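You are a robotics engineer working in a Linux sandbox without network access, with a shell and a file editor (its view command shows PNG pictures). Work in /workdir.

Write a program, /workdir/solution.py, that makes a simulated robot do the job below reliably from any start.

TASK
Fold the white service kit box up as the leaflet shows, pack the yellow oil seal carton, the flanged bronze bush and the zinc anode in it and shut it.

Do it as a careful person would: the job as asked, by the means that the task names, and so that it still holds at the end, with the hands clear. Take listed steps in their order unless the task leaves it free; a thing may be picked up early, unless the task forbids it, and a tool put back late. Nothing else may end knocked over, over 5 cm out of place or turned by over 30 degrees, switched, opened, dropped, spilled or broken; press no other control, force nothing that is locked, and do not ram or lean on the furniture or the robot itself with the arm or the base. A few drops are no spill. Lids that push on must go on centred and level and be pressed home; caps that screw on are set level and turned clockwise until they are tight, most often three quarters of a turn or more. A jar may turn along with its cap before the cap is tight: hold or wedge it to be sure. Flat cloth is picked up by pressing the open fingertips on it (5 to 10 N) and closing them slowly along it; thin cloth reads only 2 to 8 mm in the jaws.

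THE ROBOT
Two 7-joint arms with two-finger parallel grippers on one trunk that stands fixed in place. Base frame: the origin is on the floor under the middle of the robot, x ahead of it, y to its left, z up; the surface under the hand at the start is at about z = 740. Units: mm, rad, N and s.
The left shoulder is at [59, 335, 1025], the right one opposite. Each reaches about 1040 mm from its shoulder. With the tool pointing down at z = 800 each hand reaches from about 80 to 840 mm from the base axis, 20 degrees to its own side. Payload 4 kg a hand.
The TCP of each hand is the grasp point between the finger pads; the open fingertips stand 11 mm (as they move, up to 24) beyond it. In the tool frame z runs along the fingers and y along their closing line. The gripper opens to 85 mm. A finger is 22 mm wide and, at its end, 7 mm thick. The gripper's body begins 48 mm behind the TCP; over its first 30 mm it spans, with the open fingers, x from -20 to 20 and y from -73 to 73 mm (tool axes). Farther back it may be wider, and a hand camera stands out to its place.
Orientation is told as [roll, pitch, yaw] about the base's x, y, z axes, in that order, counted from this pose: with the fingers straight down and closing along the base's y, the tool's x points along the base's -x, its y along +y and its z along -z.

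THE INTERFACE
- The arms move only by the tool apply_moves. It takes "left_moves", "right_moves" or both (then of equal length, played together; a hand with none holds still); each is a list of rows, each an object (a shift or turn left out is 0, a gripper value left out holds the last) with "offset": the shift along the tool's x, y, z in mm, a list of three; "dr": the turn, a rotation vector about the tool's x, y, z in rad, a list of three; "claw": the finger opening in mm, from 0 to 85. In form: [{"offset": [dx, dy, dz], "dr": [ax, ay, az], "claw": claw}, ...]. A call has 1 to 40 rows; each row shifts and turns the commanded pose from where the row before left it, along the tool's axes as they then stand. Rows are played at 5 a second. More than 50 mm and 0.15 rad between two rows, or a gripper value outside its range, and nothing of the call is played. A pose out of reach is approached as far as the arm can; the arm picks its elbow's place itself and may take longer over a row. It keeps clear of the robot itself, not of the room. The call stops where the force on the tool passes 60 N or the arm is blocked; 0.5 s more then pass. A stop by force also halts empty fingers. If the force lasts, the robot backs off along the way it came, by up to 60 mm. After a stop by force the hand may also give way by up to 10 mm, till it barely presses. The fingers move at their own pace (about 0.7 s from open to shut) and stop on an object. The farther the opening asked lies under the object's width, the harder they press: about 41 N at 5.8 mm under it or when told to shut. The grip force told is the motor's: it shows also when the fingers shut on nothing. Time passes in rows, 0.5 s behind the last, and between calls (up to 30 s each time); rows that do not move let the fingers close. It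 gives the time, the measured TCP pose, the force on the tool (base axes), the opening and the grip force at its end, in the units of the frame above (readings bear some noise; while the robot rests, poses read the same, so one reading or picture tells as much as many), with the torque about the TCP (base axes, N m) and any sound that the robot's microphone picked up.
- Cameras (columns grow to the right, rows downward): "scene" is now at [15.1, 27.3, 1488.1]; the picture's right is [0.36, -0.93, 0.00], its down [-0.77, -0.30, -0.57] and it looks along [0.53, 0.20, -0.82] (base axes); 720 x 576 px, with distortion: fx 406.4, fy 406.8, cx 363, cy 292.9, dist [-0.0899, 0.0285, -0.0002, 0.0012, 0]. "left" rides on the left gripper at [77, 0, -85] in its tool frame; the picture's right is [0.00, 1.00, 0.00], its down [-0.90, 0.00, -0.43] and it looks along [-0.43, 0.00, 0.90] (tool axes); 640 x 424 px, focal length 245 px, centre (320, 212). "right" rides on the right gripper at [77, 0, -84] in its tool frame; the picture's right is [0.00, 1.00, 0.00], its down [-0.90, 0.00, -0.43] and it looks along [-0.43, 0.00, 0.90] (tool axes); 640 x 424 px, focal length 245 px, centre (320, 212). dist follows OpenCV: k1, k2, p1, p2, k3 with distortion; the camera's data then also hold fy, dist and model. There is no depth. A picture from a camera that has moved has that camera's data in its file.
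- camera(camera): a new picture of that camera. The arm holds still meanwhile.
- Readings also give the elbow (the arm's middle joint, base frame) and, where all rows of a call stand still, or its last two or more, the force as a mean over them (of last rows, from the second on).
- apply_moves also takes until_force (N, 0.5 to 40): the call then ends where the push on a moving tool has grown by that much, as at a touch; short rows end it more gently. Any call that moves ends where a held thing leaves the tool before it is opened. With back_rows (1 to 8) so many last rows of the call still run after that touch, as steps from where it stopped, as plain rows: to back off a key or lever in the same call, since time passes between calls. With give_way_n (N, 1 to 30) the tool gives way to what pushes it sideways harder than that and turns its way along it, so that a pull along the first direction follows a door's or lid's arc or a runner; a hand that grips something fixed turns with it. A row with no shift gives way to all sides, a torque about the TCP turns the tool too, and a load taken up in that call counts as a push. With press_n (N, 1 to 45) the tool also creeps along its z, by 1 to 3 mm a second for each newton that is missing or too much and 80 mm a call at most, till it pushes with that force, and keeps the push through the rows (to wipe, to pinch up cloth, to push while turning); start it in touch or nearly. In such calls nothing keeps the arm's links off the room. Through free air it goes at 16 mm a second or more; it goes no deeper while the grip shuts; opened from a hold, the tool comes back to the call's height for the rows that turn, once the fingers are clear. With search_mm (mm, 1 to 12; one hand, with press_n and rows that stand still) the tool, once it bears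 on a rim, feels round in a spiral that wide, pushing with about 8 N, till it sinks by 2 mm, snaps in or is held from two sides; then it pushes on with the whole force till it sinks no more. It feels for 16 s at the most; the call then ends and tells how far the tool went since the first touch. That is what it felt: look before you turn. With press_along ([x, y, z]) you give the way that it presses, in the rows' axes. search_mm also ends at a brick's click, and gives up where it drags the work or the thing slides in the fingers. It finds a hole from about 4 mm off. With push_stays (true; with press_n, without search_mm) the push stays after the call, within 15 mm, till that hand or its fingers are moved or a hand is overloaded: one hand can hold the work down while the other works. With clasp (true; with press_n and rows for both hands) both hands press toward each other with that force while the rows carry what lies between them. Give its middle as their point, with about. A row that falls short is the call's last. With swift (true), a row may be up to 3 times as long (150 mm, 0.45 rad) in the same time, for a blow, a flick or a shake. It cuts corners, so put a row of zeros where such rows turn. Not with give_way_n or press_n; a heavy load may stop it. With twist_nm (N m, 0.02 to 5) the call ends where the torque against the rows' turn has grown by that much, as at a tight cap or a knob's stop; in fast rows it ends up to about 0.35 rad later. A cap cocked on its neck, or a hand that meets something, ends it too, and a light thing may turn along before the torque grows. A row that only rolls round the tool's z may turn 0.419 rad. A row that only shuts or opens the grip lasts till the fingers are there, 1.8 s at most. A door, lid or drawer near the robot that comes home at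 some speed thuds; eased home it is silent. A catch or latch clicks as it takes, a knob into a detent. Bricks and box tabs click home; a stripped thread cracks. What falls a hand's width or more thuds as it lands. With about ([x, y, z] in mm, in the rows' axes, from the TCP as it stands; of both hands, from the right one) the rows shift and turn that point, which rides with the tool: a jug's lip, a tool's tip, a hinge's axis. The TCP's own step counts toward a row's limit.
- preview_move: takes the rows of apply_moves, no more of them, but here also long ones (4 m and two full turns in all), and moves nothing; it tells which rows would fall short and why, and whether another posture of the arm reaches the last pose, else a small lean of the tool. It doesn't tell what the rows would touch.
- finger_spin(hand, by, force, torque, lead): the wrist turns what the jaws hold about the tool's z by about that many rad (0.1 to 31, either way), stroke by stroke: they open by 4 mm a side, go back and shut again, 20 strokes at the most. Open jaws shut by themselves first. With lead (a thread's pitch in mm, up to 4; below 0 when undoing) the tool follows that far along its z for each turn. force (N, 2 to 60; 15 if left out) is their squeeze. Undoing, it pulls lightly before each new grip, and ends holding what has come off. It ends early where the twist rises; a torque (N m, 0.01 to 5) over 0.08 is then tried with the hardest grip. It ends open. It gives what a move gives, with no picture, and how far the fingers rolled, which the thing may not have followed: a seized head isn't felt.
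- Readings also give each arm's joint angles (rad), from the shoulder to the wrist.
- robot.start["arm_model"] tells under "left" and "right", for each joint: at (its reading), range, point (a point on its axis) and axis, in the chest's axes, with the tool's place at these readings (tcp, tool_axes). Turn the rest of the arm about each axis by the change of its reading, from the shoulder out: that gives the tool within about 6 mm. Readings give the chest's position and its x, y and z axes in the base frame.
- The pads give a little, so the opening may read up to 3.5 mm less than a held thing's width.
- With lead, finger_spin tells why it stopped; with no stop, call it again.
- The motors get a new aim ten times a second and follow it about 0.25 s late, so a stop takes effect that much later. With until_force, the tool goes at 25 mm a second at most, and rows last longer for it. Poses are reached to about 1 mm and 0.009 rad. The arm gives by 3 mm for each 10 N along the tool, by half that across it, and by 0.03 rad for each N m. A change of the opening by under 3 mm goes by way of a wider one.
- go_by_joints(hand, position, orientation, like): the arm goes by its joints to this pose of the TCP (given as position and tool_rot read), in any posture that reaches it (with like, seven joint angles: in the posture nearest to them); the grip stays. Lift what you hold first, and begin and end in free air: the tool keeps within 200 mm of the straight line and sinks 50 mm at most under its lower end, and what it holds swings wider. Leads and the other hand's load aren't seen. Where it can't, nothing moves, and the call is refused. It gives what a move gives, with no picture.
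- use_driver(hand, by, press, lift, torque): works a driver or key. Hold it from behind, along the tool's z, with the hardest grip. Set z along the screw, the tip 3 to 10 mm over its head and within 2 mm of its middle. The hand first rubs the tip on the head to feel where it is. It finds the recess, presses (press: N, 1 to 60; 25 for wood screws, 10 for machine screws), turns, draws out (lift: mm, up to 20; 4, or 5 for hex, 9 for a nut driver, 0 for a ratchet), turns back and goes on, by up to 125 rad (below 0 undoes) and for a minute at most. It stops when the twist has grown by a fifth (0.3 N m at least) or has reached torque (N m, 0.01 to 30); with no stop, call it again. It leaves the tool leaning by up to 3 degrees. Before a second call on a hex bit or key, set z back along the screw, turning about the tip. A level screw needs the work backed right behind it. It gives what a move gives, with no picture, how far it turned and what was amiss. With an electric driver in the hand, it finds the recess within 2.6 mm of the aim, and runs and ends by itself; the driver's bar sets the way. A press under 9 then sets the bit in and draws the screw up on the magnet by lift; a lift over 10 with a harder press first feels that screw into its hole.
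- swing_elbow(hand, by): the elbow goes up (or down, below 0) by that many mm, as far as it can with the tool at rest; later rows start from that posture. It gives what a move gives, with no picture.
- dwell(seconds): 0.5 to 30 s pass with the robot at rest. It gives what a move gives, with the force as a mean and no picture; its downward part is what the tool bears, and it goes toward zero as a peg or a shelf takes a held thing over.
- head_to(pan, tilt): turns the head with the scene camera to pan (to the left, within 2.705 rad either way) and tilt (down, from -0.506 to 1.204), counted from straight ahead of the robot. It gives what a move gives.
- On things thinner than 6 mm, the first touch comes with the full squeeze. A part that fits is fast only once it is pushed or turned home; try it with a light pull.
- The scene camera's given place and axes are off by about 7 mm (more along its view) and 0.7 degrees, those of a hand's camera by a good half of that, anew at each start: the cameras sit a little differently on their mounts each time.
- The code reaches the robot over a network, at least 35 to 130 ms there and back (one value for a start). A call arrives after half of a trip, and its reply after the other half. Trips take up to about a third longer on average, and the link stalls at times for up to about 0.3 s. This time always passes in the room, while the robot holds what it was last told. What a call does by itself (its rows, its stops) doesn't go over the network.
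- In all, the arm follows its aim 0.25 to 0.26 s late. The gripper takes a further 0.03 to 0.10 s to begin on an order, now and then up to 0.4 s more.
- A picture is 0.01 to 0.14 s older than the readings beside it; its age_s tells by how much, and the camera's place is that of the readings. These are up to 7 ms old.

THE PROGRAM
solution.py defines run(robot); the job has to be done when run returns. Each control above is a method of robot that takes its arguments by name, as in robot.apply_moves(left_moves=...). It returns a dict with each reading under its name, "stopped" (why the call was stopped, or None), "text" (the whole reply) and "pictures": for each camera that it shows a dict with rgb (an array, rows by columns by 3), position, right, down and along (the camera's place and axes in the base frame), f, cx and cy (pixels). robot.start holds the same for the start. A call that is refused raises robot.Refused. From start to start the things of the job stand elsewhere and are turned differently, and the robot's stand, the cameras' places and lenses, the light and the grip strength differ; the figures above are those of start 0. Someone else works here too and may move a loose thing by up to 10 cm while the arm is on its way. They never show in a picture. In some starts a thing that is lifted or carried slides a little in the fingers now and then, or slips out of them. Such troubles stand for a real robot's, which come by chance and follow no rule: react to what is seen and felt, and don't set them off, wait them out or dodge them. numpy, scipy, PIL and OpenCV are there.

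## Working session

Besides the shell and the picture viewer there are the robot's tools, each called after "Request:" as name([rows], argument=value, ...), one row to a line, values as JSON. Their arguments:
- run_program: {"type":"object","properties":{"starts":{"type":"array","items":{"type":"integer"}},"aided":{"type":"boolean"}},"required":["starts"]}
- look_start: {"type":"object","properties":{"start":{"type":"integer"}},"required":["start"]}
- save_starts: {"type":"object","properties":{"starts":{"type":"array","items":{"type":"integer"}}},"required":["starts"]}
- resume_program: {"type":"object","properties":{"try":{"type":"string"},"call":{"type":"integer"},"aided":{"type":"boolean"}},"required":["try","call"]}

Start 0 reads:
t: 0.0
left_position: [489.3, 236.3, 1051.9]
left_tool_rot: [0.0, 0.0, 0.0]
left_force: [0.0, -0.6, 0.2]
left_wrist_torque: [0.03, 0.0, 0.01]
left_gripper_width: 85.3
left_grasp_force: 0.0
left_joint angles: [-0.148, 0.367, -0.527, 1.44, 0.185, 1.384, 2.758]
left_elbow: [204.8, 357.6, 1420.9]
right_position: [519.3, -159.0, 997.1]
right_tool_rot: [0.003, 0.0, 0.002]
right_force: [0.1, -0.1, 0.4]
right_wrist_torque: [0.03, 0.05, 0.0]
right_gripper_width: 85.0
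right_grasp_force: 0.1
right_joint angles: [-0.072, 0.569, -0.721, 1.388, 0.374, 1.321, 2.482]
right_elbow: [281.1, -352.2, 1384.1]
chest position: [0.2, 0.2, 1024.7]
chest axes: [[1.0, 0.0004, 0.0], [-0.0004, 1.0, 0.0], [0.0, 0.0, 1.0]]
head pan, tilt: [0.367, 0.969]
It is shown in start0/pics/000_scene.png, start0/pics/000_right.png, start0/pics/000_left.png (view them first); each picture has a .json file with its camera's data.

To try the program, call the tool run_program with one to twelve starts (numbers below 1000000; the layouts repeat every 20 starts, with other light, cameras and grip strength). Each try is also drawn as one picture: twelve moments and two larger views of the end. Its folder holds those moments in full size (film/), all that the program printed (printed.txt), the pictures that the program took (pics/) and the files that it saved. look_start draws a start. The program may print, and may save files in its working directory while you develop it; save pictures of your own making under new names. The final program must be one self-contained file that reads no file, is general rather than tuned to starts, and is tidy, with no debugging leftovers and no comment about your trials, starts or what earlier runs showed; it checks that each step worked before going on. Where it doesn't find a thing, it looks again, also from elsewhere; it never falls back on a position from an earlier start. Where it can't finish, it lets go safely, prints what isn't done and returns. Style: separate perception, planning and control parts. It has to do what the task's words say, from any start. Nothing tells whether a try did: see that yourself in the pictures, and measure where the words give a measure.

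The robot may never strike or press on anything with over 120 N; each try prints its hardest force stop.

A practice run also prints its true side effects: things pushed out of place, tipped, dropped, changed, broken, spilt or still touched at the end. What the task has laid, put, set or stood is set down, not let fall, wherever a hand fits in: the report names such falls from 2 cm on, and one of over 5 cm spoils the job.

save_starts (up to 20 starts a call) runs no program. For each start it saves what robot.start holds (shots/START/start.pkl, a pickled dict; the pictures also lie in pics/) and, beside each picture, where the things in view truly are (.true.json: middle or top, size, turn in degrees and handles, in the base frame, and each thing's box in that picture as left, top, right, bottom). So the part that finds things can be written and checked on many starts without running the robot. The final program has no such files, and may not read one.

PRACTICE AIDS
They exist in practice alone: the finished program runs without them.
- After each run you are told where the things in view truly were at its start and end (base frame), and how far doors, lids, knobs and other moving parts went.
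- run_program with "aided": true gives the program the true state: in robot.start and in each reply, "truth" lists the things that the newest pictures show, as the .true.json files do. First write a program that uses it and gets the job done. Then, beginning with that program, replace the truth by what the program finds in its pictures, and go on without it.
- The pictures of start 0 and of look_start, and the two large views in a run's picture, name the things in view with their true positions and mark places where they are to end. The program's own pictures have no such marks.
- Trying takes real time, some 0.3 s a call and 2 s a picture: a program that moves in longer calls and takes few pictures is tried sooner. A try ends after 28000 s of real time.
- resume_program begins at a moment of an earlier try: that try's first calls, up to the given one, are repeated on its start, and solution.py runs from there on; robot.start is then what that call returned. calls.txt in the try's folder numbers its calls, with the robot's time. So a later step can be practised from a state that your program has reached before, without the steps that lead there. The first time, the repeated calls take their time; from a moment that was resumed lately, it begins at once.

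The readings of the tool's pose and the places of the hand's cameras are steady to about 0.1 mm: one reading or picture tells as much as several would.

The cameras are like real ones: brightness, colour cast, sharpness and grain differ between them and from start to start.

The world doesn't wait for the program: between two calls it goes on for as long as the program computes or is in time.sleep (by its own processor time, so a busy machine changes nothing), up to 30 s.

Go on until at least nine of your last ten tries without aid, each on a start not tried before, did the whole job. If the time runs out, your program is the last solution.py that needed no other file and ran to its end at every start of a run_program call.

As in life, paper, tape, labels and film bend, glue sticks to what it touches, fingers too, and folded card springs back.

```bash
cd /workdir; ls -laR . | head -50; cat start0/pics/*.json
```

```text
.:
total 16
drwxr-xr-x  4 agent agent 4096 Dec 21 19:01 .
drwxr-xr-x 22 root  root  4096 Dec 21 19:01 ..
drwxr-xr-x  2 agent agent 4096 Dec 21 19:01 pics
drwxr-xr-x  3 agent agent 4096 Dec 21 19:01 start0

./pics:
total 8
drwxr-xr-x 2 agent agent 4096 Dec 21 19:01 .
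drwxr-xr-x 4 agent agent 4096 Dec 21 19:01 ..

./start0:
total 12
drwxr-xr-x 3 agent agent 4096 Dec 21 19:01 .
drwxr-xr-x 4 agent agent 4096 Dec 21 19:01 ..
drwxr-xr-x 2 agent agent 4096 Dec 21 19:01 pics

./start0/pics:
total 1236
drwxr-xr-x 2 agent agent   4096 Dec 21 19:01 .
drwxr-xr-x 3 agent agent   4096 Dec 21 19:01 ..
-rw-r--r-- 1 agent agent    192 Jan  1  1970 000_left.json
-rw-r--r-- 1 agent agent 380532 Jan  1  1970 000_left.png
-rw-r--r-- 1 agent agent    195 Jan  1  1970 000_right.json
-rw-r--r-- 1 agent agent 345767 Jan  1  1970 000_right.png
-rw-r--r-- 1 agent agent    272 Jan  1  1970 000_scene.json
-rw-r--r-- 1 agent agent 512030 Jan  1  1970 000_scene.png
{"position": [413.0, 236.4, 1135.8], "right": [0.0008, 1.0, 0.001], "down": [0.9026, -0.0012, 0.4304], "along": [0.4304, 0.0005, -0.9026], "f": 244.7, "cx": 320.0, "cy": 212.0, "age_s": 0.023}{"position": [442.9, -158.5, 1082.1], "right": [-0.0006, 1.0, 0.0042], "down": [0.9025, -0.0012, 0.4307], "along": [0.4307, 0.0041, -0.9025], "f": 244.7, "cx": 320.0, "cy": 212.0, "age_s": 0.029}{"position": [15.1, 27.3, 1488.1], "right": [0.3582, -0.9336, 0.0], "down": [-0.7693, -0.2951, -0.5667], "along": [0.5291, 0.203, -0.8239], "f": 406.4, "cx": 363.0, "cy": 292.9, "fy": 406.8, "dist": [-0.0899, 0.0285, -0.0002, 0.0012, 0], "model": "radial", "age_s": 0.032}
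```

View /workdir/start0/pics/000_scene.png

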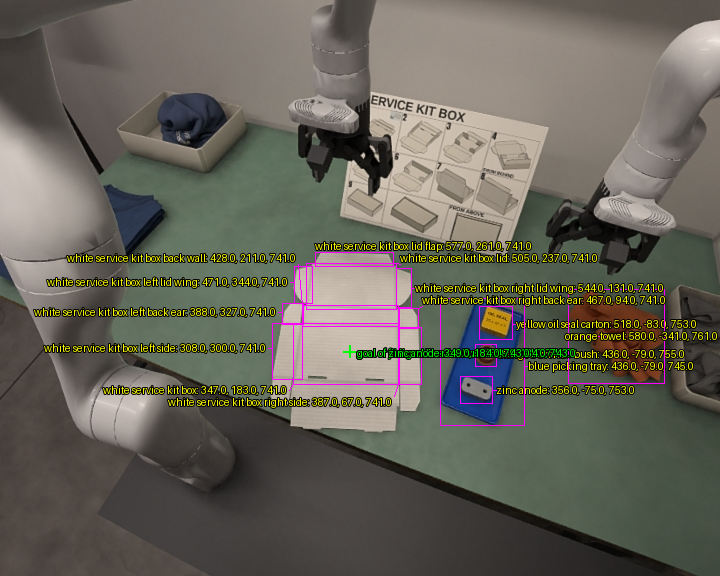

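View /workdir/start0/pics/000_right.png

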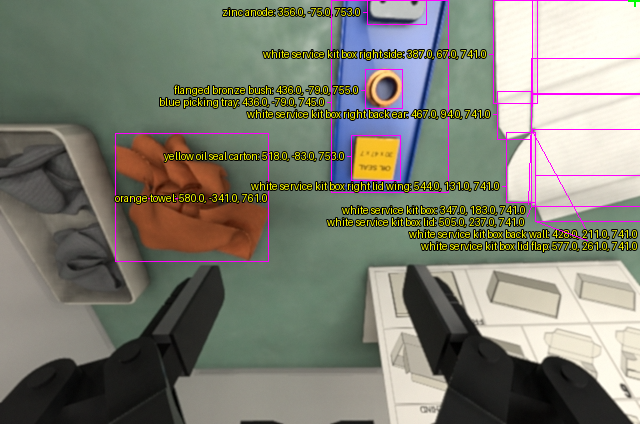

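View /workdir/start0/pics/000_left.png

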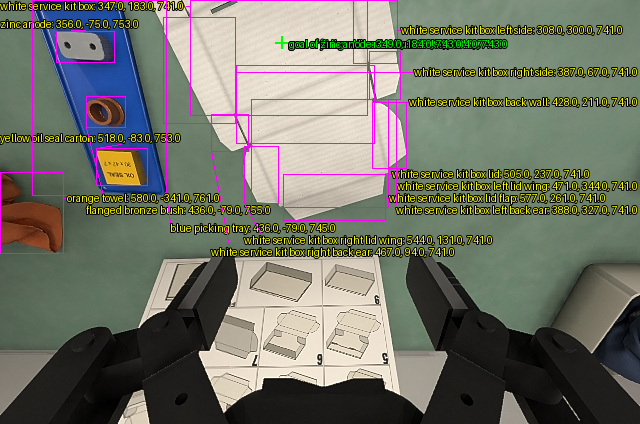

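Request:
save_starts(starts=[0,1,2,3,4,5,6,7,8,9,10,11,12,13,14,15,16,17,18,19])

```text
shots/0: start.pkl, pics/000_scene.true.json, pics/000_right.true.json, pics/000_left.true.json
shots/1: start.pkl, pics/000_scene.true.json, pics/000_right.true.json, pics/000_left.true.json
shots/2: start.pkl, pics/000_scene.true.json, pics/000_right.true.json, pics/000_left.true.json
shots/3: start.pkl, pics/000_scene.true.json, pics/000_right.true.json, pics/000_left.true.json
shots/4: start.pkl, pics/000_scene.true.json, pics/000_right.true.json, pics/000_left.true.json
shots/5: start.pkl, pics/000_scene.true.json, pics/000_right.true.json, pics/000_left.true.json
shots/6: start.pkl, pics/000_scene.true.json, pics/000_right.true.json, pics/000_left.true.json
shots/7: start.pkl, pics/000_scene.true.json, pics/000_right.true.json, pics/000_left.true.json
shots/8: start.pkl, pics/000_scene.true.json, pics/000_right.true.json, pics/000_left.true.json
shots/9: start.pkl, pics/000_scene.true.json, pics/000_right.true.json, pics/000_left.true.json
shots/10: start.pkl, pics/000_scene.true.json, pics/000_right.true.json, pics/000_left.true.json
shots/11: start.pkl, pics/000_scene.true.json, pics/000_right.true.json, pics/000_left.true.json
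shots/12: start.pkl, pics/000_scene.true.json, pics/000_right.true.json, pics/000_left.true.json
shots/13: start.pkl, pics/000_scene.true.json, pics/000_right.true.json, pics/000_left.true.json
shots/14: start.pkl, pics/000_scene.true.json, pics/000_right.true.json, pics/000_left.true.json
shots/15: start.pkl, pics/000_scene.true.json, pics/000_right.true.json, pics/000_left.true.json
shots/16: start.pkl, pics/000_scene.true.json, pics/000_right.true.json, pics/000_left.true.json
shots/17: start.pkl, pics/000_scene.true.json, pics/000_right.true.json, pics/000_left.true.json
shots/18: start.pkl, pics/000_scene.true.json, pics/000_right.true.json, pics/000_left.true.json
shots/19: start.pkl, pics/000_scene.true.json, pics/000_right.true.json, pics/000_left.true.json
```

```bash
cd /workdir; ls -R shots | head -30; nproc; free -g; python3 -c "import cv2, numpy, scipy; print(cv2.__version__, numpy.__version__, scipy.__version__)"; python3 --version; pip list 2>/dev/null
```

```text
shots:
0
1
10
11
12
13
14
15
16
17
18
19
2
3
4
5
6
7
8
9

shots/0:
pics
start.pkl

shots/0/pics:
000_left.json
000_left.png
000_left.true.json
2
               total        used        free      shared  buff/cache   available
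Mem:               3           0           3           0           0           3
Swap:              0           0           0
4.12.0 2.3.5 1.16.1
Python 3.13.15
```

```bash
cd /workdir; python3 -c "
import json,pickle
d=json.load(open('shots/0/pics/000_scene.true.json'))
for t in d if isinstance(d,list) else d.items(): print(t)
s=pickle.load(open('shots/0/start.pkl','rb'))
for k,v in s.items():
    if k!='pictures': print(k,':',v)
for k,v in s['pictures'].items(): print(k,{a:b for a,b in v.items() if a!='rgb'})
"; python3 -c "import matplotlib; print(matplotlib.__version__)"; python3 -c "import mujoco"
```

```text
('time_s', 0.0)
('things', [{'name': 'white service kit box', 'centre': [347.0, 183.0, 741.0], 'size': [203.0, 128.0, 3.0], 'yaw': -71.0, 'tilt': 0, 'foot_top_z': [740.0, 743.0], 'box': [293, 323, 399, 384]}, {'name': 'yellow oil seal carton', 'centre': [518.0, -83.0, 753.0], 'size': [54.0, 54.0, 18.0], 'yaw': -93.0, 'tilt': 0, 'foot_top_z': [744.0, 762.0], 'box': [479, 306, 512, 339]}, {'name': 'white service kit box inside', 'top': [349.0, 184.0, 743.0], 'size': [176.0, 91.0], 'yaw': -71.0}, {'name': 'flanged bronze bush', 'centre': [436.0, -79.0, 755.0], 'size': [42.0, 40.0, 22.0], 'yaw': -93.0, 'tilt': 0, 'foot_top_z': [744.0, 766.0], 'box': [475, 344, 496, 366]}, {'name': 'zinc anode', 'centre': [356.0, -75.0, 753.0], 'size': [56.0, 30.0, 18.0], 'yaw': -93.0, 'tilt': 0, 'foot_top_z': [744.0, 762.0], 'box': [460, 376, 492, 403]}, {'name': 'blue picking tray', 'centre': [436.0, -79.0, 745.0], 'size': [110.0, 260.0, 10.0], 'yaw': -93.0, 'tilt': 0, 'foot_top_z': [740.0, 750.0], 'box': [440, 298, 524, 425]}, {'name': 'orange towel', 'centre': [580.0, -341.0, 761.0], 'corners': [[501.0, -418.0, 754.0], [639.0, -417.0, 768.0], [685.0, -269.0, 752.0], [597.0, -233.0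, 741.0]], 'top_z': 795.0, 'box': [568, 289, 664, 383]}, {'name': 'white service kit box lid', 'centre': [505.0, 237.0, 741.0], 'moves': 'turns', 'axis': [0.32, -0.95, 0.0], 'pivot': [449.0, 218.0, 741.0], 'now': -0.0, 'shut_open': [90.0, 0.0], 'box': [306, 263, 396, 309]}, {'name': 'white service kit box back wall', 'centre': [428.0, 211.0, 741.0], 'moves': 'turns', 'axis': [0.32, -0.95, 0.0], 'pivot': [408.0, 204.0, 741.0], 'now': -0.0, 'shut_open': [90.0, 0.0], 'box': [302, 305, 398, 326]}, {'name': 'white service kit box lid flap', 'centre': [577.0, 261.0, 741.0], 'handles': [[586.0, 264.0, 741.0]], 'moves': 'turns', 'axis': [0.32, -0.95, 0.0], 'pivot': [560.0, 255.0, 741.0], 'now': 0.0, 'shut_open': [90.0, 0.0], 'box': [315, 252, 393, 266]}, {'name': 'white service kit box left lid wing', 'centre': [471.0, 344.0, 741.0], 'handles': [[477.0, 358.0, 741.0]], 'moves': 'turns', 'axis': [0.95, 0.32, 0.0], 'pivot': [474.0, 329.0, 741.0], 'now': 0.0, 'shut_open': [90.0, 0.0], 'box': [294, 266, 312, 303]}, {'name': 'white service kit box right lid wing', 'centre': [544.0, 131.0, 741.0], 'handles': [[556.0, 123.0, 741.0]], 'moves': 'turns', 'axis': [-0.95, -0.32, 0.0], 'pivot': [536.0, 145.0, 741.0], 'now': 0.0, 'shut_open': [90.0, 0.0], 'box': [396, 268, 411, 307]}, {'name': 'white service kit box left back ear', 'centre': [388.0, 327.0, 741.0], 'handles': [[408.0, 324.0, 741.0]], 'moves': 'turns', 'axis': [0.32, -0.95, 0.0], 'pivot': [365.0, 320.0, 741.0], 'now': 0.0, 'shut_open': [90.0, 0.0], 'box': [282, 303, 303, 324]}, {'name': 'white service kit box right back ear', 'centre': [467.0, 94.0, 741.0], 'handles': [[483.0, 104.0, 741.0]], 'moves': 'turns', 'axis': [0.32, -0.95, 0.0], 'pivot': [444.0, 86.0, 741.0], 'now': 0.0, 'shut_open': [90.0, 0.0], 'box': [399, 308, 418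, 328]}, {'name': 'white service kit box left side', 'centre': [308.0, 300.0, 741.0], 'moves': 'turns', 'axis': [0.95, 0.32, 0.0], 'pivot': [315.0, 279.0, 741.0], 'now': 0.0, 'shut_open': [90.0, 0.0], 'box': [272, 323, 302, 379]}, {'name': 'white service kit box right side', 'centre': [387.0, 67.0, 741.0], 'moves': 'turns', 'axis': [-0.95, -0.32, 0.0], 'pivot': [380.0, 87.0, 741.0], 'now': 0.0, 'shut_open': [90.0, 0.0], 'box': [398, 327, 421, 384]}])
stopped : None
text : t: 0.0
left_position: [489.3, 236.3, 1051.9]
left_tool_rot: [0.0, 0.0, 0.0]
left_force: [0.0, -0.6, 0.2]
left_wrist_torque: [0.03, 0.0, 0.01]
left_gripper_width: 85.3
left_grasp_force: 0.0
left_joint angles: [-0.148, 0.367, -0.527, 1.44, 0.185, 1.384, 2.758]
left_elbow: [204.8, 357.6, 1420.9]
right_position: [519.3, -159.0, 997.1]
right_tool_rot: [0.003, 0.0, 0.002]
right_force: [0.1, -0.1, 0.4]
right_wrist_torque: [0.03, 0.05, 0.0]
right_gripper_width: 85.0
right_grasp_force: 0.1
right_joint angles: [-0.072, 0.569, -0.721, 1.388, 0.374, 1.321, 2.482]
right_elbow: [281.1, -352.2, 1384.1]
chest position: [0.2, 0.2, 1024.7]
chest axes: [[1.0, 0.0004, 0.0], [-0.0004, 1.0, 0.0], [0.0, 0.0, 1.0]]
head pan, tilt: [0.367, 0.969]
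t : 0.0
left_position : [489.3, 236.3, 1051.9]
left_tool_rot : [0.0, 0.0, 0.0]
left_force : [0.0, -0.6, 0.2]
left_wrist_torque : [0.03, 0.0, 0.01]
left_gripper_width : 85.3
left_grasp_force : 0.0
left_joint angles : [-0.148, 0.367, -0.527, 1.44, 0.185, 1.384, 2.758]
left_elbow : [204.8, 357.6, 1420.9]
right_position : [519.3, -159.0, 997.1]
right_tool_rot : [0.003, 0.0, 0.002]
right_force : [0.1, -0.1, 0.4]
right_wrist_torque : [0.03, 0.05, 0.0]
right_gripper_width : 85.0
right_grasp_force : 0.1
right_joint angles : [-0.072, 0.569, -0.721, 1.388, 0.374, 1.321, 2.482]
right_elbow : [281.1, -352.2, 1384.1]
chest position : [0.2, 0.2, 1024.7]
chest axes : [[1.0, 0.0004, 0.0], [-0.0004, 1.0, 0.0], [0.0, 0.0, 1.0]]
head pan, tilt : [0.367, 0.969]
arm_model : {'left': {'at': [-0.148, 0.36652, -0.52657, 1.44025, 0.18431, 1.38387, 2.75727], 'range': [[-3.05433, 3.05433], [-2.19911, 2.19911], [-3.05433, 3.05433], [0.03491, 2.53073], [-3.05433, 3.05433], [-2.04204, 2.04204], [-3.05433, 3.05433]], 'point': [[60.0, 330.0, -128.4], [59.2, 335.3, 0.0], [132.8, 352.7, 196.4], [205.3, 358.0, 394.0], [393.0, 275.4, 356.4], [489.5, 236.2, 336.7], [489.4, 236.0, 169.3]], 'axis': [[0.0, 0.0, -1.0], [-0.1474, 0.9891, 0.0], [0.3545, 0.0528, 0.9336], [0.3366, 0.9242, -0.1801], [0.9111, -0.368, -0.1857], [0.3745, 0.9272, 0.0], [0.0001, 0.0, -1.0]], 'slides': [False, False, False, False, False, False, False], 'tcp': [489.4, 236.0, 27.2], 'tool_axes': [[-1.0, -0.0004, -0.0001], [-0.0004, 1.0, 0.0], [0.0001, 0.0, -1.0]]}, 'right': {'at': [-0.07121, 0.5695, -0.72065, 1.38823, 0.3735, 1.32052, 2.48168], 'range': [[-3.05433, 3.05433], [-2.19911, 2.19911], [-3.05433, 3.05433], [0.03491, 2.53073], [-3.05433, 3.05433], [-2.04204, 2.04204], [-3.05433, 3.05433]], 'point': [[60.0, -330.0, -128.4], [59.6, -335.4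, 0.0], [172.3, -349.8, 177.2], [282.3, -352.8, 356.6], [438.5, -223.6, 307.7], [519.3, -160.3, 281.7], [519.3, -159.7, 114.2]], 'axis': [[0.0, 0.0, 1.0], [0.0712, 0.9975, 0.0], [-0.5379, 0.0384, -0.8421], [-0.5008, 0.7891, 0.3558], [-0.7645, -0.596, 0.2456], [-0.6144, 0.789, 0.0023], [-0.0003, -0.0031, 1.0]], 'slides': [False, False, False, False, False, False, False], 'tcp': [519.3, -159.2, -27.8], 'tool_axes': [[-1.0, -0.0017, -0.0003], [-0.0017, 1.0, 0.0031], [0.0003, 0.0031, -1.0]]}}
scene {'position': array([  15.1,   27.3, 1488.1]), 'right': array([ 0.3582, -0.9336,  0.    ]), 'down': array([-0.7693, -0.2951, -0.5667]), 'along': array([ 0.5291,  0.203 , -0.8239]), 'f': 406.4, 'cx': 363.0, 'cy': 292.9, 'fy': 406.8, 'dist': array([-0.0899,  0.0285, -0.0002,  0.0012,  0.    ]), 'model': 'radial', 'age_s': 0.032}
right {'position': array([ 442.9, -158.5, 1082.1]), 'right': array([-6.0e-04,  1.0e+00,  4.2e-03]), 'down': array([ 0.9025, -0.0012,  0.4307]), 'along': array([ 0.4307,  0.0041, -0.9025]), 'f': 244.7, 'cx': 320.0, 'cy': 212.0, 'age_s': 0.029}
left {'position': array([ 413. ,  236.4, 1135.8]), 'right': array([8.e-04, 1.e+00, 1.e-03]), 'down': array([ 0.9026, -0.0012,  0.4304]), 'along': array([ 4.304e-01,  5.000e-04, -9.026e-01]), 'f': 244.7, 'cx': 320.0, 'cy': 212.0, 'age_s': 0.023}Traceback (most recent call last):
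  File "<string>", line 1, in <module>
    import matplotlib; print(matplotlib.__version__)
    ^^^^^^^^^^^^^^^^^
ModuleNotFoundError: No module named 'matplotlib'
```

```bash
cd /workdir; python3 -c "
import cv2,numpy as np
for g in range(0,20,6):
    ims=[cv2.imread(f'shots/{i}/pics/000_scene.png') if i<20 else np.zeros((576,720,3),np.uint8) for i in range(g,g+6)]
    cv2.imwrite(f'pics/m{g}.png',np.vstack([np.hstack(ims[:3]),np.hstack(ims[3:])]))
"
```

```text
(no output)
```

View /workdir/pics/m0.png

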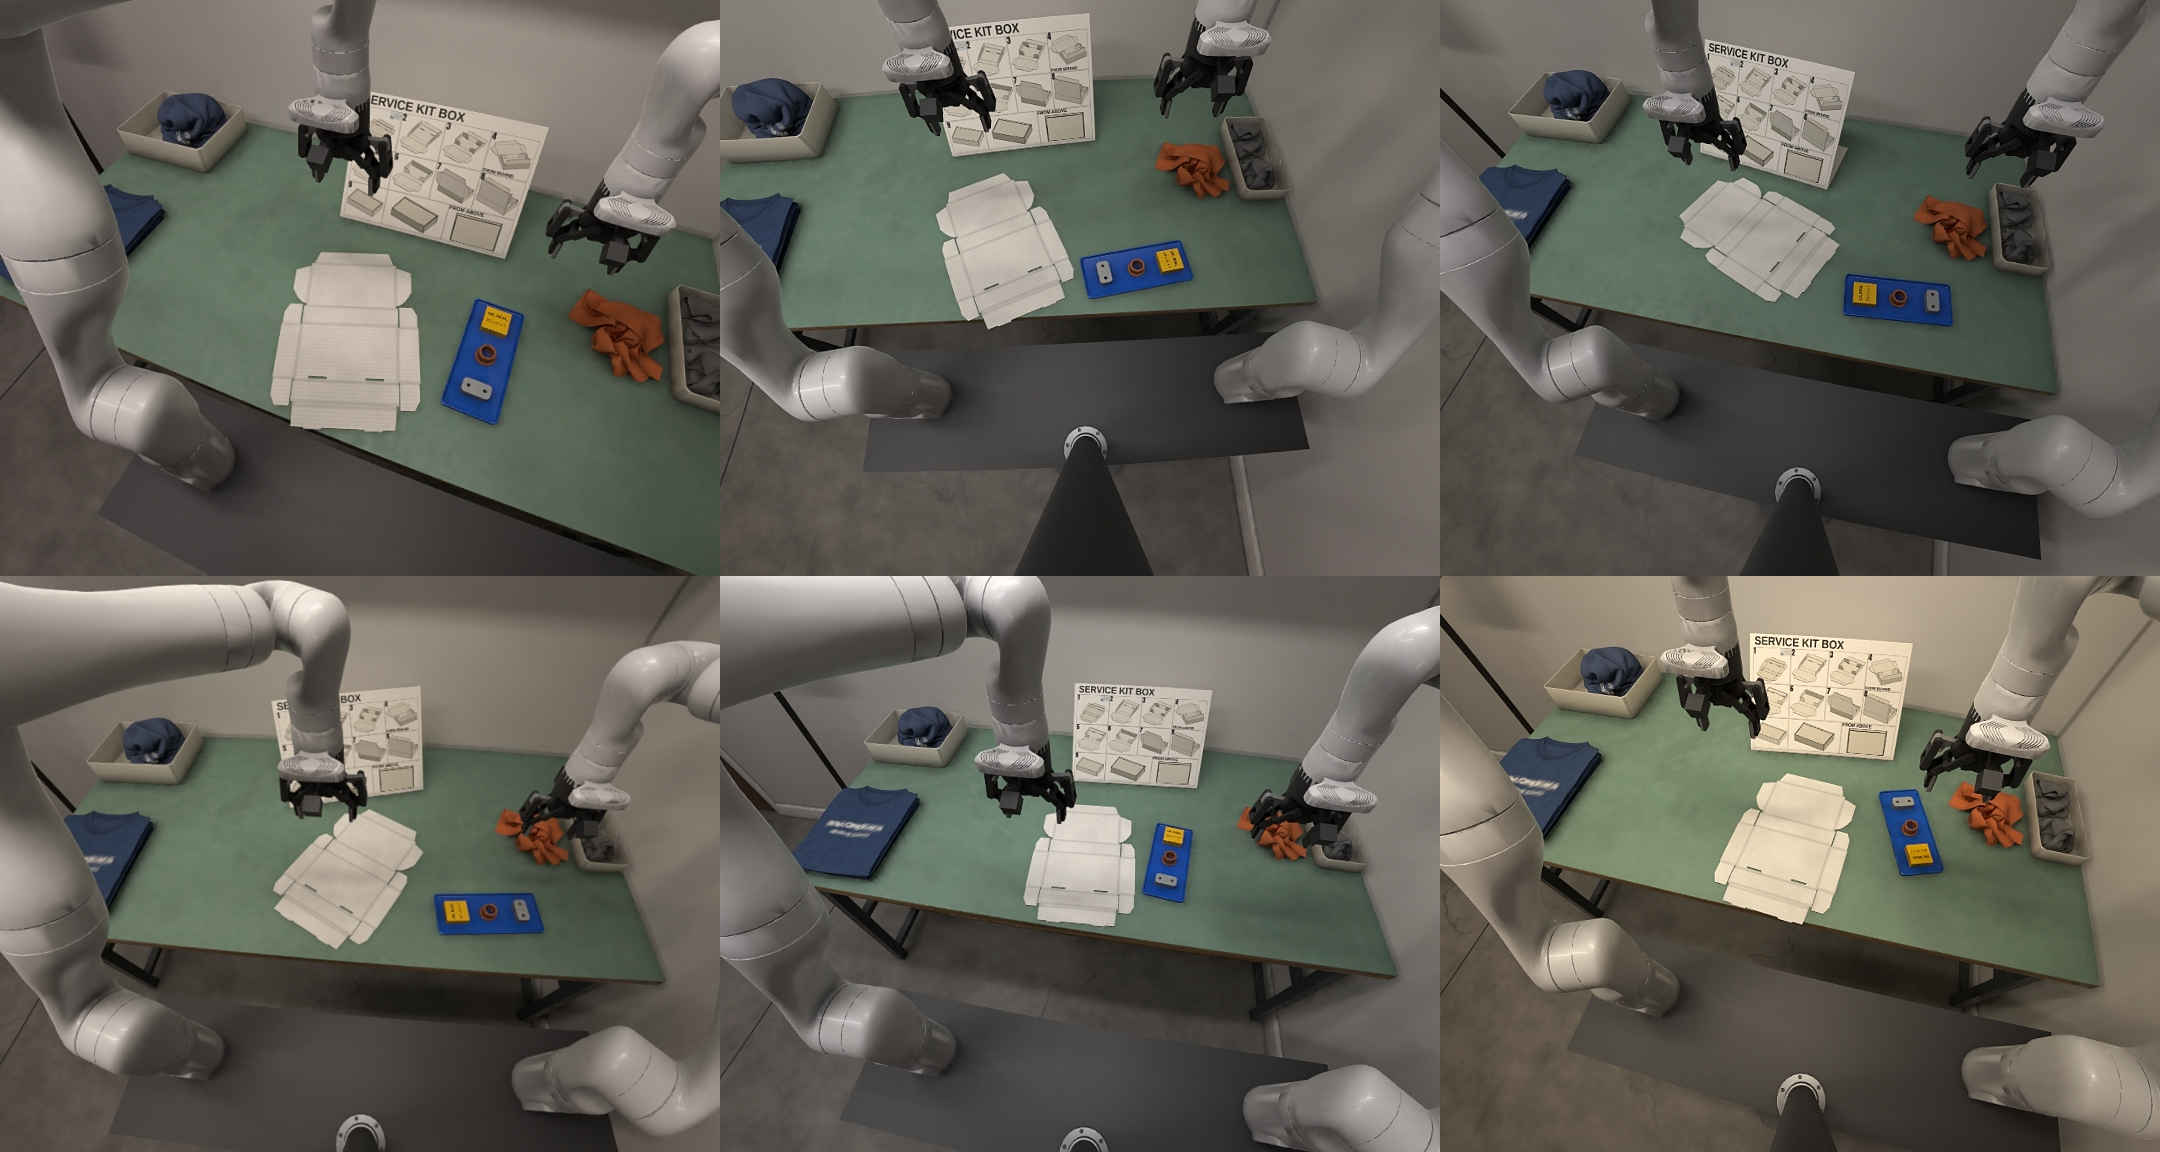

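View /workdir/pics/m6.png

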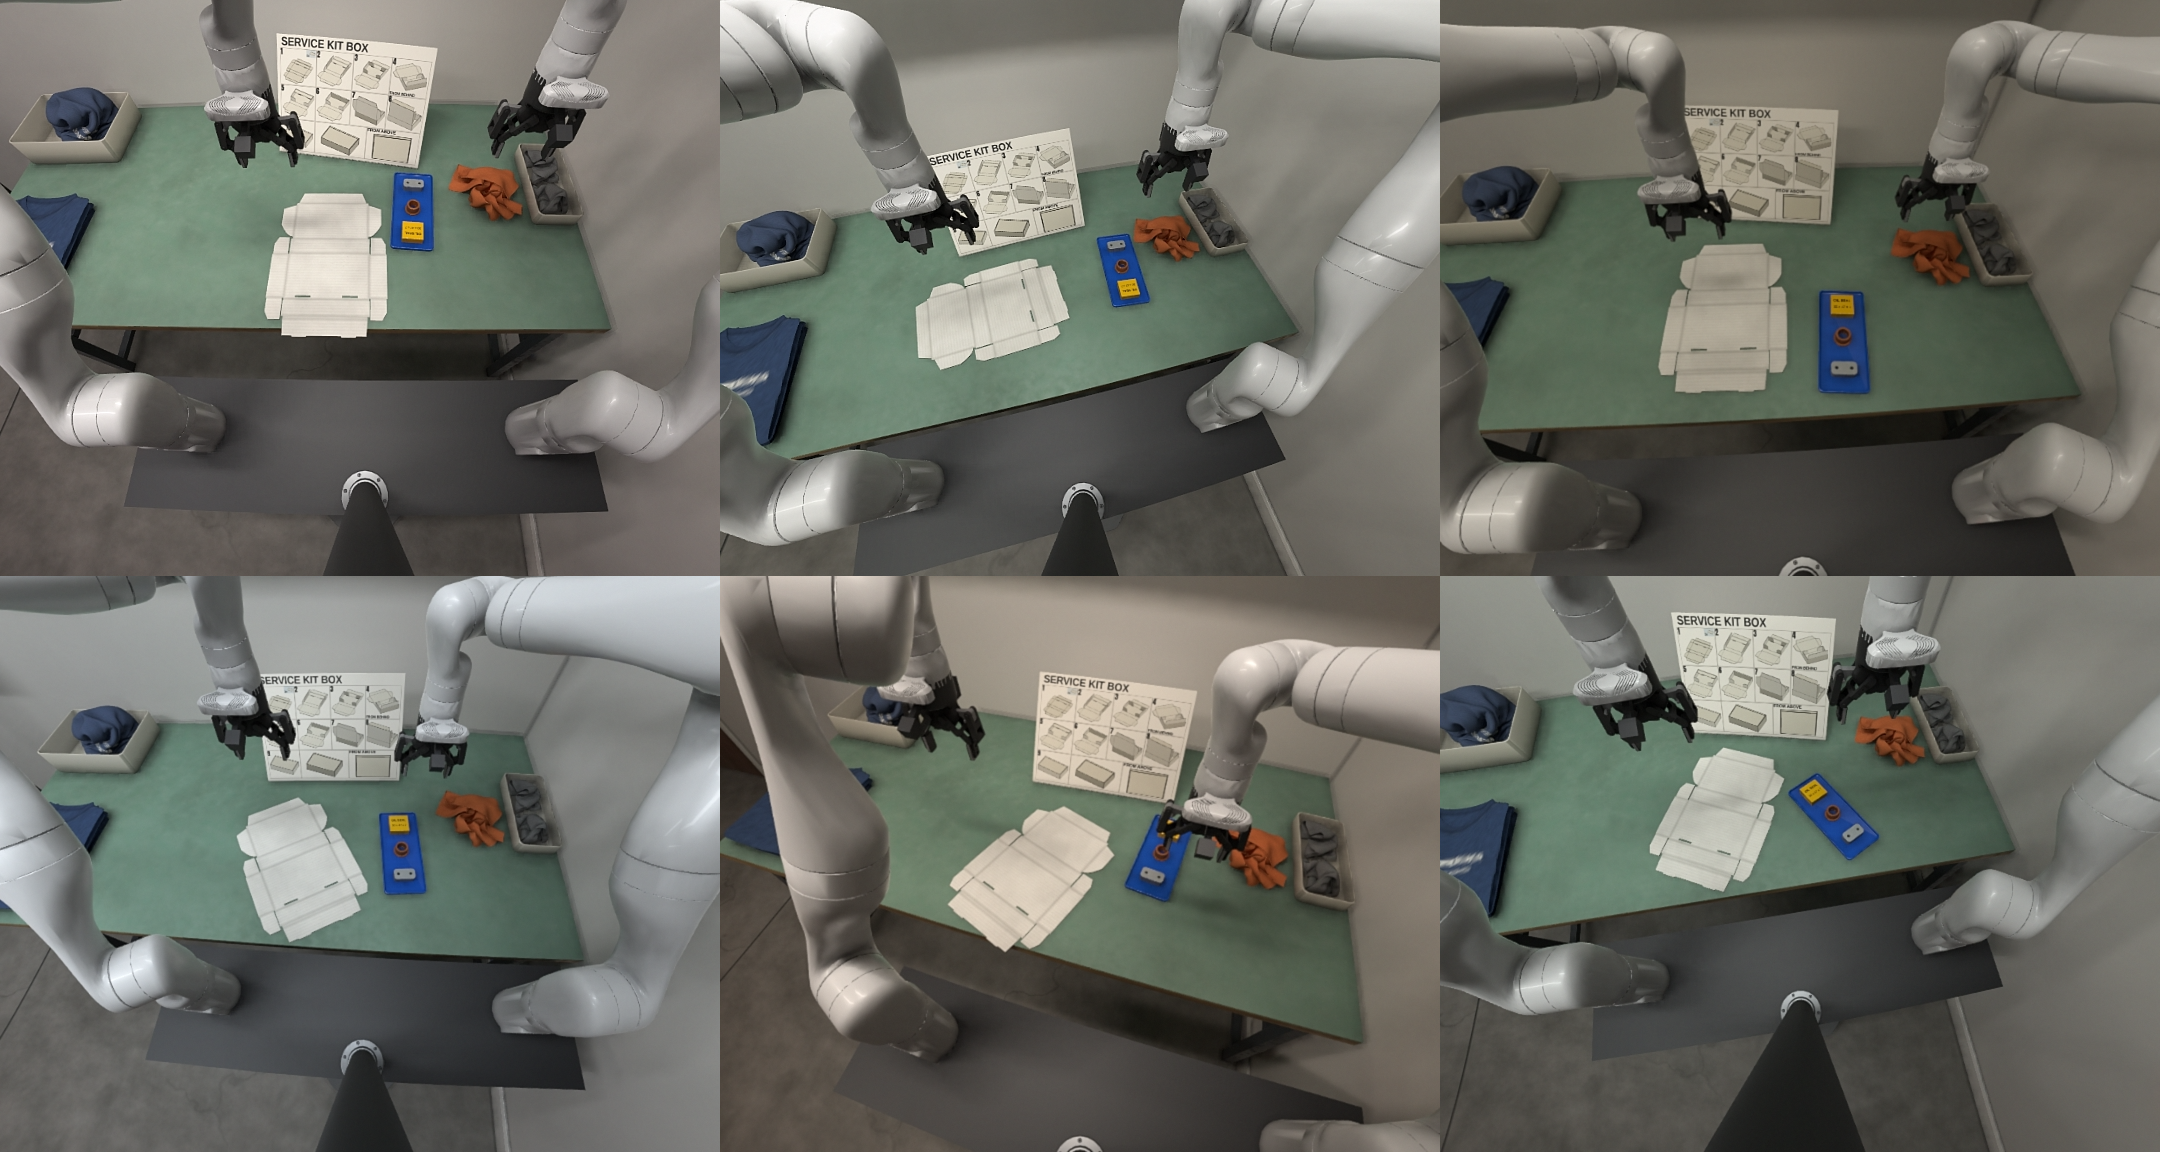

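```bash
cd /workdir; python3 -c "
import json,pickle
for i in range(20):
    T={}
    for c in ['scene','left','right']:
        for t in json.load(open(f'shots/{i}/pics/000_{c}.true.json'))['things']: T[t['name']]=t
    s=pickle.load(open(f'shots/{i}/start.pkl','rb'))
    b=T['white service kit box']
    print(i,b['centre'],b['size'],b['yaw']+90,'|',[(T[n]['centre'],T[n]['yaw']) for n in ['blue picking tray']],[T[n]['size'] for n in ['yellow oil seal carton','flanged bronze bush','zinc anode']],s['left_position'],s['right_position'],s['head pan, tilt'])
    print('     ',[n for n in T if 'white' not in n][4:])
"
```

```text
0 [347.0, 183.0, 741.0] [203.0, 128.0, 3.0] 19.0 | [([436.0, -79.0, 745.0], -93.0)] [[54.0, 54.0, 18.0], [42.0, 40.0, 22.0], [56.0, 30.0, 18.0]] [489.3, 236.3, 1051.9] [519.3, -159.0, 997.1] [0.367, 0.969]
      ['orange towel']
1 [383.0, 176.0, 741.0] [203.0, 128.0, 3.0] 21.0 | [([337.0, -143.0, 745.0], -172.0)] [[54.0, 54.0, 18.0], [42.0, 40.0, 22.0], [56.0, 30.0, 18.0]] [506.3, 198.4, 1036.5] [498.3, -216.5, 1055.6] [-0.035, 1.201]
      ['blue picking tray']Traceback (most recent call last):
  File "<string>", line 9, in <module>
    print(i,b['centre'],b['size'],b['yaw']+90,'|',[(T[n]['centre'],T[n]['yaw']) for n in ['blue picking tray']],[T[n]['size'] for n in ['yellow oil seal carton','flanged bronze bush','zinc anode']],s['left_position'],s['right_position'],s['head pan, tilt'])
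                                                    ~^^^
KeyError: 'blue picking tray'
```

```bash
cd /workdir; python3 -c "
import json,pickle
for i in range(20):
    T={}
    for c in ['scene','left','right']:
        for t in json.load(open(f'shots/{i}/pics/000_{c}.true.json'))['things']: T[t['name']]=t
    s=pickle.load(open(f'shots/{i}/start.pkl','rb'))
    b=T['white service kit box']
    print(i,b['centre'],b['size'],(b['yaw']+90+180)%360-180,'|',[(T[n]['centre'],T[n]['yaw'],T[n]['size']) for n in ['yellow oil seal carton','flanged bronze bush','zinc anode'] if n in T],s['left_position'],s['right_position'])
"
```

```text
0 [347.0, 183.0, 741.0] [203.0, 128.0, 3.0] 19.0 | [([518.0, -83.0, 753.0], -93.0, [54.0, 54.0, 18.0]), ([436.0, -79.0, 755.0], -93.0, [42.0, 40.0, 22.0]), ([356.0, -75.0, 753.0], -93.0, [56.0, 30.0, 18.0])] [489.3, 236.3, 1051.9] [519.3, -159.0, 997.1]
1 [383.0, 176.0, 741.0] [203.0, 128.0, 3.0] 21.0 | [([349.0, -224.0, 753.0], -172.0, [54.0, 54.0, 18.0]), ([337.0, -143.0, 755.0], -172.0, [42.0, 40.0, 22.0]), ([325.0, -64.0, 753.0], -172.0, [56.0, 30.0, 18.0])] [506.3, 198.4, 1036.5] [498.3, -216.5, 1055.6]
2 [497.0, 185.0, 741.0] [203.0, 128.0, 3.0] 66.0 | [([384.0, -73.0, 753.0], 4.0, [54.0, 54.0, 18.0]), ([390.0, -155.0, 755.0], 4.0, [42.0, 40.0, 22.0]), ([396.0, -235.0, 753.0], 4.0, [56.0, 30.0, 18.0])] [469.6, 273.6, 1023.5] [487.7, -240.2, 1072.4]
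3 [487.0, 95.0, 741.0] [203.0, 128.0, 3.0] -29.0 | [([418.0, -194.0, 753.0], 5.0, [54.0, 54.0, 18.0]), ([426.0, -276.0, 755.0], 5.0, [42.0, 40.0, 22.0]), ([433.0, -356.0, 753.0], 5.0, [56.0, 30.0, 18.0])] [447.5, 105.0, 1042.0] [485.4, -331.9, 992.1]
4 [551.0, 108.0, 741.0] [203.0, 128.0, 3.0] 4.0 | [([712.0, -135.0, 753.0], -96.0, [54.0, 54.0, 18.0]), ([630.0, -126.0, 755.0], -96.0, [42.0, 40.0, 22.0]), ([551.0, -117.0, 753.0], -96.0, [56.0, 30.0, 18.0])] [427.3, 170.1, 1077.7] [470.4, -272.3, 1050.5]
5 [434.0, 160.0, 741.0] [203.0, 128.0, 3.0] -4.0 | [([506.0, -160.0, 753.0], 109.0, [54.0, 54.0, 18.0]), ([584.0, -133.0, 755.0], 109.0, [42.0, 40.0, 22.0]), ([659.0, -106.0, 753.0], 109.0, [56.0, 30.0, 18.0])] [477.9, 258.8, 1071.7] [438.0, -139.7, 1062.9]
6 [417.0, 93.0, 741.0] [203.0, 128.0, 3.0] 0.0 | [([538.0, -120.0, 753.0], 86.0, [54.0, 54.0, 18.0]), ([620.0, -126.0, 755.0], 86.0, [42.0, 40.0, 22.0]), ([700.0, -132.0, 753.0], 86.0, [56.0, 30.0, 18.0])] [510.7, 185.2, 1017.6] [513.3, -282.3, 1041.6]
7 [461.0, 93.0, 741.0] [203.0, 128.0, 3.0] 95.0 | [([423.0, -253.0, 753.0], 85.0, [54.0, 54.0, 18.0]), ([505.0, -260.0, 755.0], 85.0, [42.0, 40.0, 22.0]), ([584.0, -266.0, 753.0], 85.0, [56.0, 30.0, 18.0])] [435.8, 146.7, 1055.1] [478.4, -322.6, 1054.3]
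8 [449.0, 151.0, 741.0] [203.0, 128.0, 3.0] -1.0 | [([484.0, -127.0, 753.0], -95.0, [54.0, 54.0, 18.0]), ([402.0, -119.0, 755.0], -95.0, [42.0, 40.0, 22.0]), ([323.0, -112.0, 753.0], -95.0, [56.0, 30.0, 18.0])] [516.2, 170.0, 986.9] [554.3, -292.9, 973.6]
9 [369.0, 182.0, 741.0] [203.0, 128.0, 3.0] 29.0 | [([542.0, -70.0, 753.0], -85.0, [54.0, 54.0, 18.0]), ([460.0, -78.0, 755.0], -85.0, [42.0, 40.0, 22.0]), ([380.0, -85.0, 753.0], -85.0, [56.0, 30.0, 18.0])] [490.4, 234.8, 1045.8] [532.7, -107.8, 974.5]
10 [437.0, 299.0, 741.0] [203.0, 128.0, 3.0] -21.0 | [([698.0, -22.0, 753.0], -97.0, [54.0, 54.0, 18.0]), ([617.0, -12.0, 755.0], -97.0, [42.0, 40.0, 22.0]), ([537.0, -2.0, 753.0], -97.0, [56.0, 30.0, 18.0])] [500.7, 425.0, 1058.7] [456.2, -57.9, 981.7]
11 [425.0, 158.0, 741.0] [203.0, 128.0, 3.0] -27.0 | [([482.0, -124.0, 753.0], -61.0, [54.0, 54.0, 18.0]), ([410.0, -163.0, 755.0], -61.0, [42.0, 40.0, 22.0]), ([340.0, -202.0, 753.0], -61.0, [56.0, 30.0, 18.0])] [430.6, 161.2, 1063.4] [414.3, -199.4, 1074.2]
12 [449.0, 223.0, 741.0] [203.0, 128.0, 3.0] -28.0 | [([570.0, -69.0, 753.0], -96.0, [54.0, 54.0, 18.0]), ([488.0, -60.0, 755.0], -96.0, [42.0, 40.0, 22.0]), ([409.0, -51.0, 753.0], -96.0, [56.0, 30.0, 18.0])] [545.0, 310.6, 978.6] [447.3, -106.5, 1063.5]
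13 [506.0, 126.0, 741.0] [203.0, 128.0, 3.0] 85.0 | [([386.0, -221.0, 753.0], -160.0, [54.0, 54.0, 18.0]), ([358.0, -144.0, 755.0], -160.0, [42.0, 40.0, 22.0]), ([331.0, -69.0, 753.0], -160.0, [56.0, 30.0, 18.0])] [429.4, 164.5, 1059.0] [456.0, -295.4, 1078.4]
14 [596.0, 137.0, 741.0] [203.0, 128.0, 3.0] 65.0 | [([607.0, -185.0, 753.0], 105.0, [54.0, 54.0, 18.0]), ([686.0, -163.0, 755.0], 105.0, [42.0, 40.0, 22.0]), ([763.0, -142.0, 753.0], 105.0, [56.0, 30.0, 18.0])] [510.6, 186.2, 1005.9] [514.4, -175.3, 1012.7]
15 [378.0, 142.0, 741.0] [203.0, 128.0, 3.0] 69.0 | [([510.0, -122.0, 753.0], -97.0, [54.0, 54.0, 18.0]), ([428.0, -112.0, 755.0], -97.0, [42.0, 40.0, 22.0]), ([349.0, -102.0, 753.0], -97.0, [56.0, 30.0, 18.0])] [441.7, 128.4, 1060.1] [427.8, -168.8, 1069.7]
16 [521.0, 204.0, 741.0] [203.0, 128.0, 3.0] 74.0 | [([689.0, -44.0, 753.0], -92.0, [54.0, 54.0, 18.0]), ([607.0, -41.0, 755.0], -92.0, [42.0, 40.0, 22.0]), ([527.0, -38.0, 753.0], -92.0, [56.0, 30.0, 18.0])] [491.7, 342.1, 1021.4] [453.9, -73.0, 1080.8]
17 [361.0, 183.0, 741.0] [203.0, 128.0, 3.0] -3.0 | [([299.0, -78.0, 753.0], 64.0, [54.0, 54.0, 18.0]), ([373.0, -114.0, 755.0], 64.0, [42.0, 40.0, 22.0]), ([445.0, -149.0, 753.0], 64.0, [56.0, 30.0, 18.0])] [501.9, 207.8, 1038.7] [510.7, -186.3, 994.4]
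18 [400.0, 187.0, 741.0] [203.0, 128.0, 3.0] 59.0 | [([408.0, -175.0, 753.0], 20.0, [54.0, 54.0, 18.0]), ([436.0, -252.0, 755.0], 20.0, [42.0, 40.0, 22.0]), ([463.0, -327.0, 753.0], 20.0, [56.0, 30.0, 18.0])] [445.0, 115.9, 1034.8] [483.1, -248.6, 986.8]
19 [412.0, 190.0, 741.0] [203.0, 128.0, 3.0] -7.0 | [([319.0, -200.0, 753.0], 147.0, [54.0, 54.0, 18.0]), ([364.0, -131.0, 755.0], 147.0, [42.0, 40.0, 22.0]), ([407.0, -64.0, 753.0], 147.0, [56.0, 30.0, 18.0])] [495.3, 223.2, 978.2] [477.3, -260.3, 1040.2]
```

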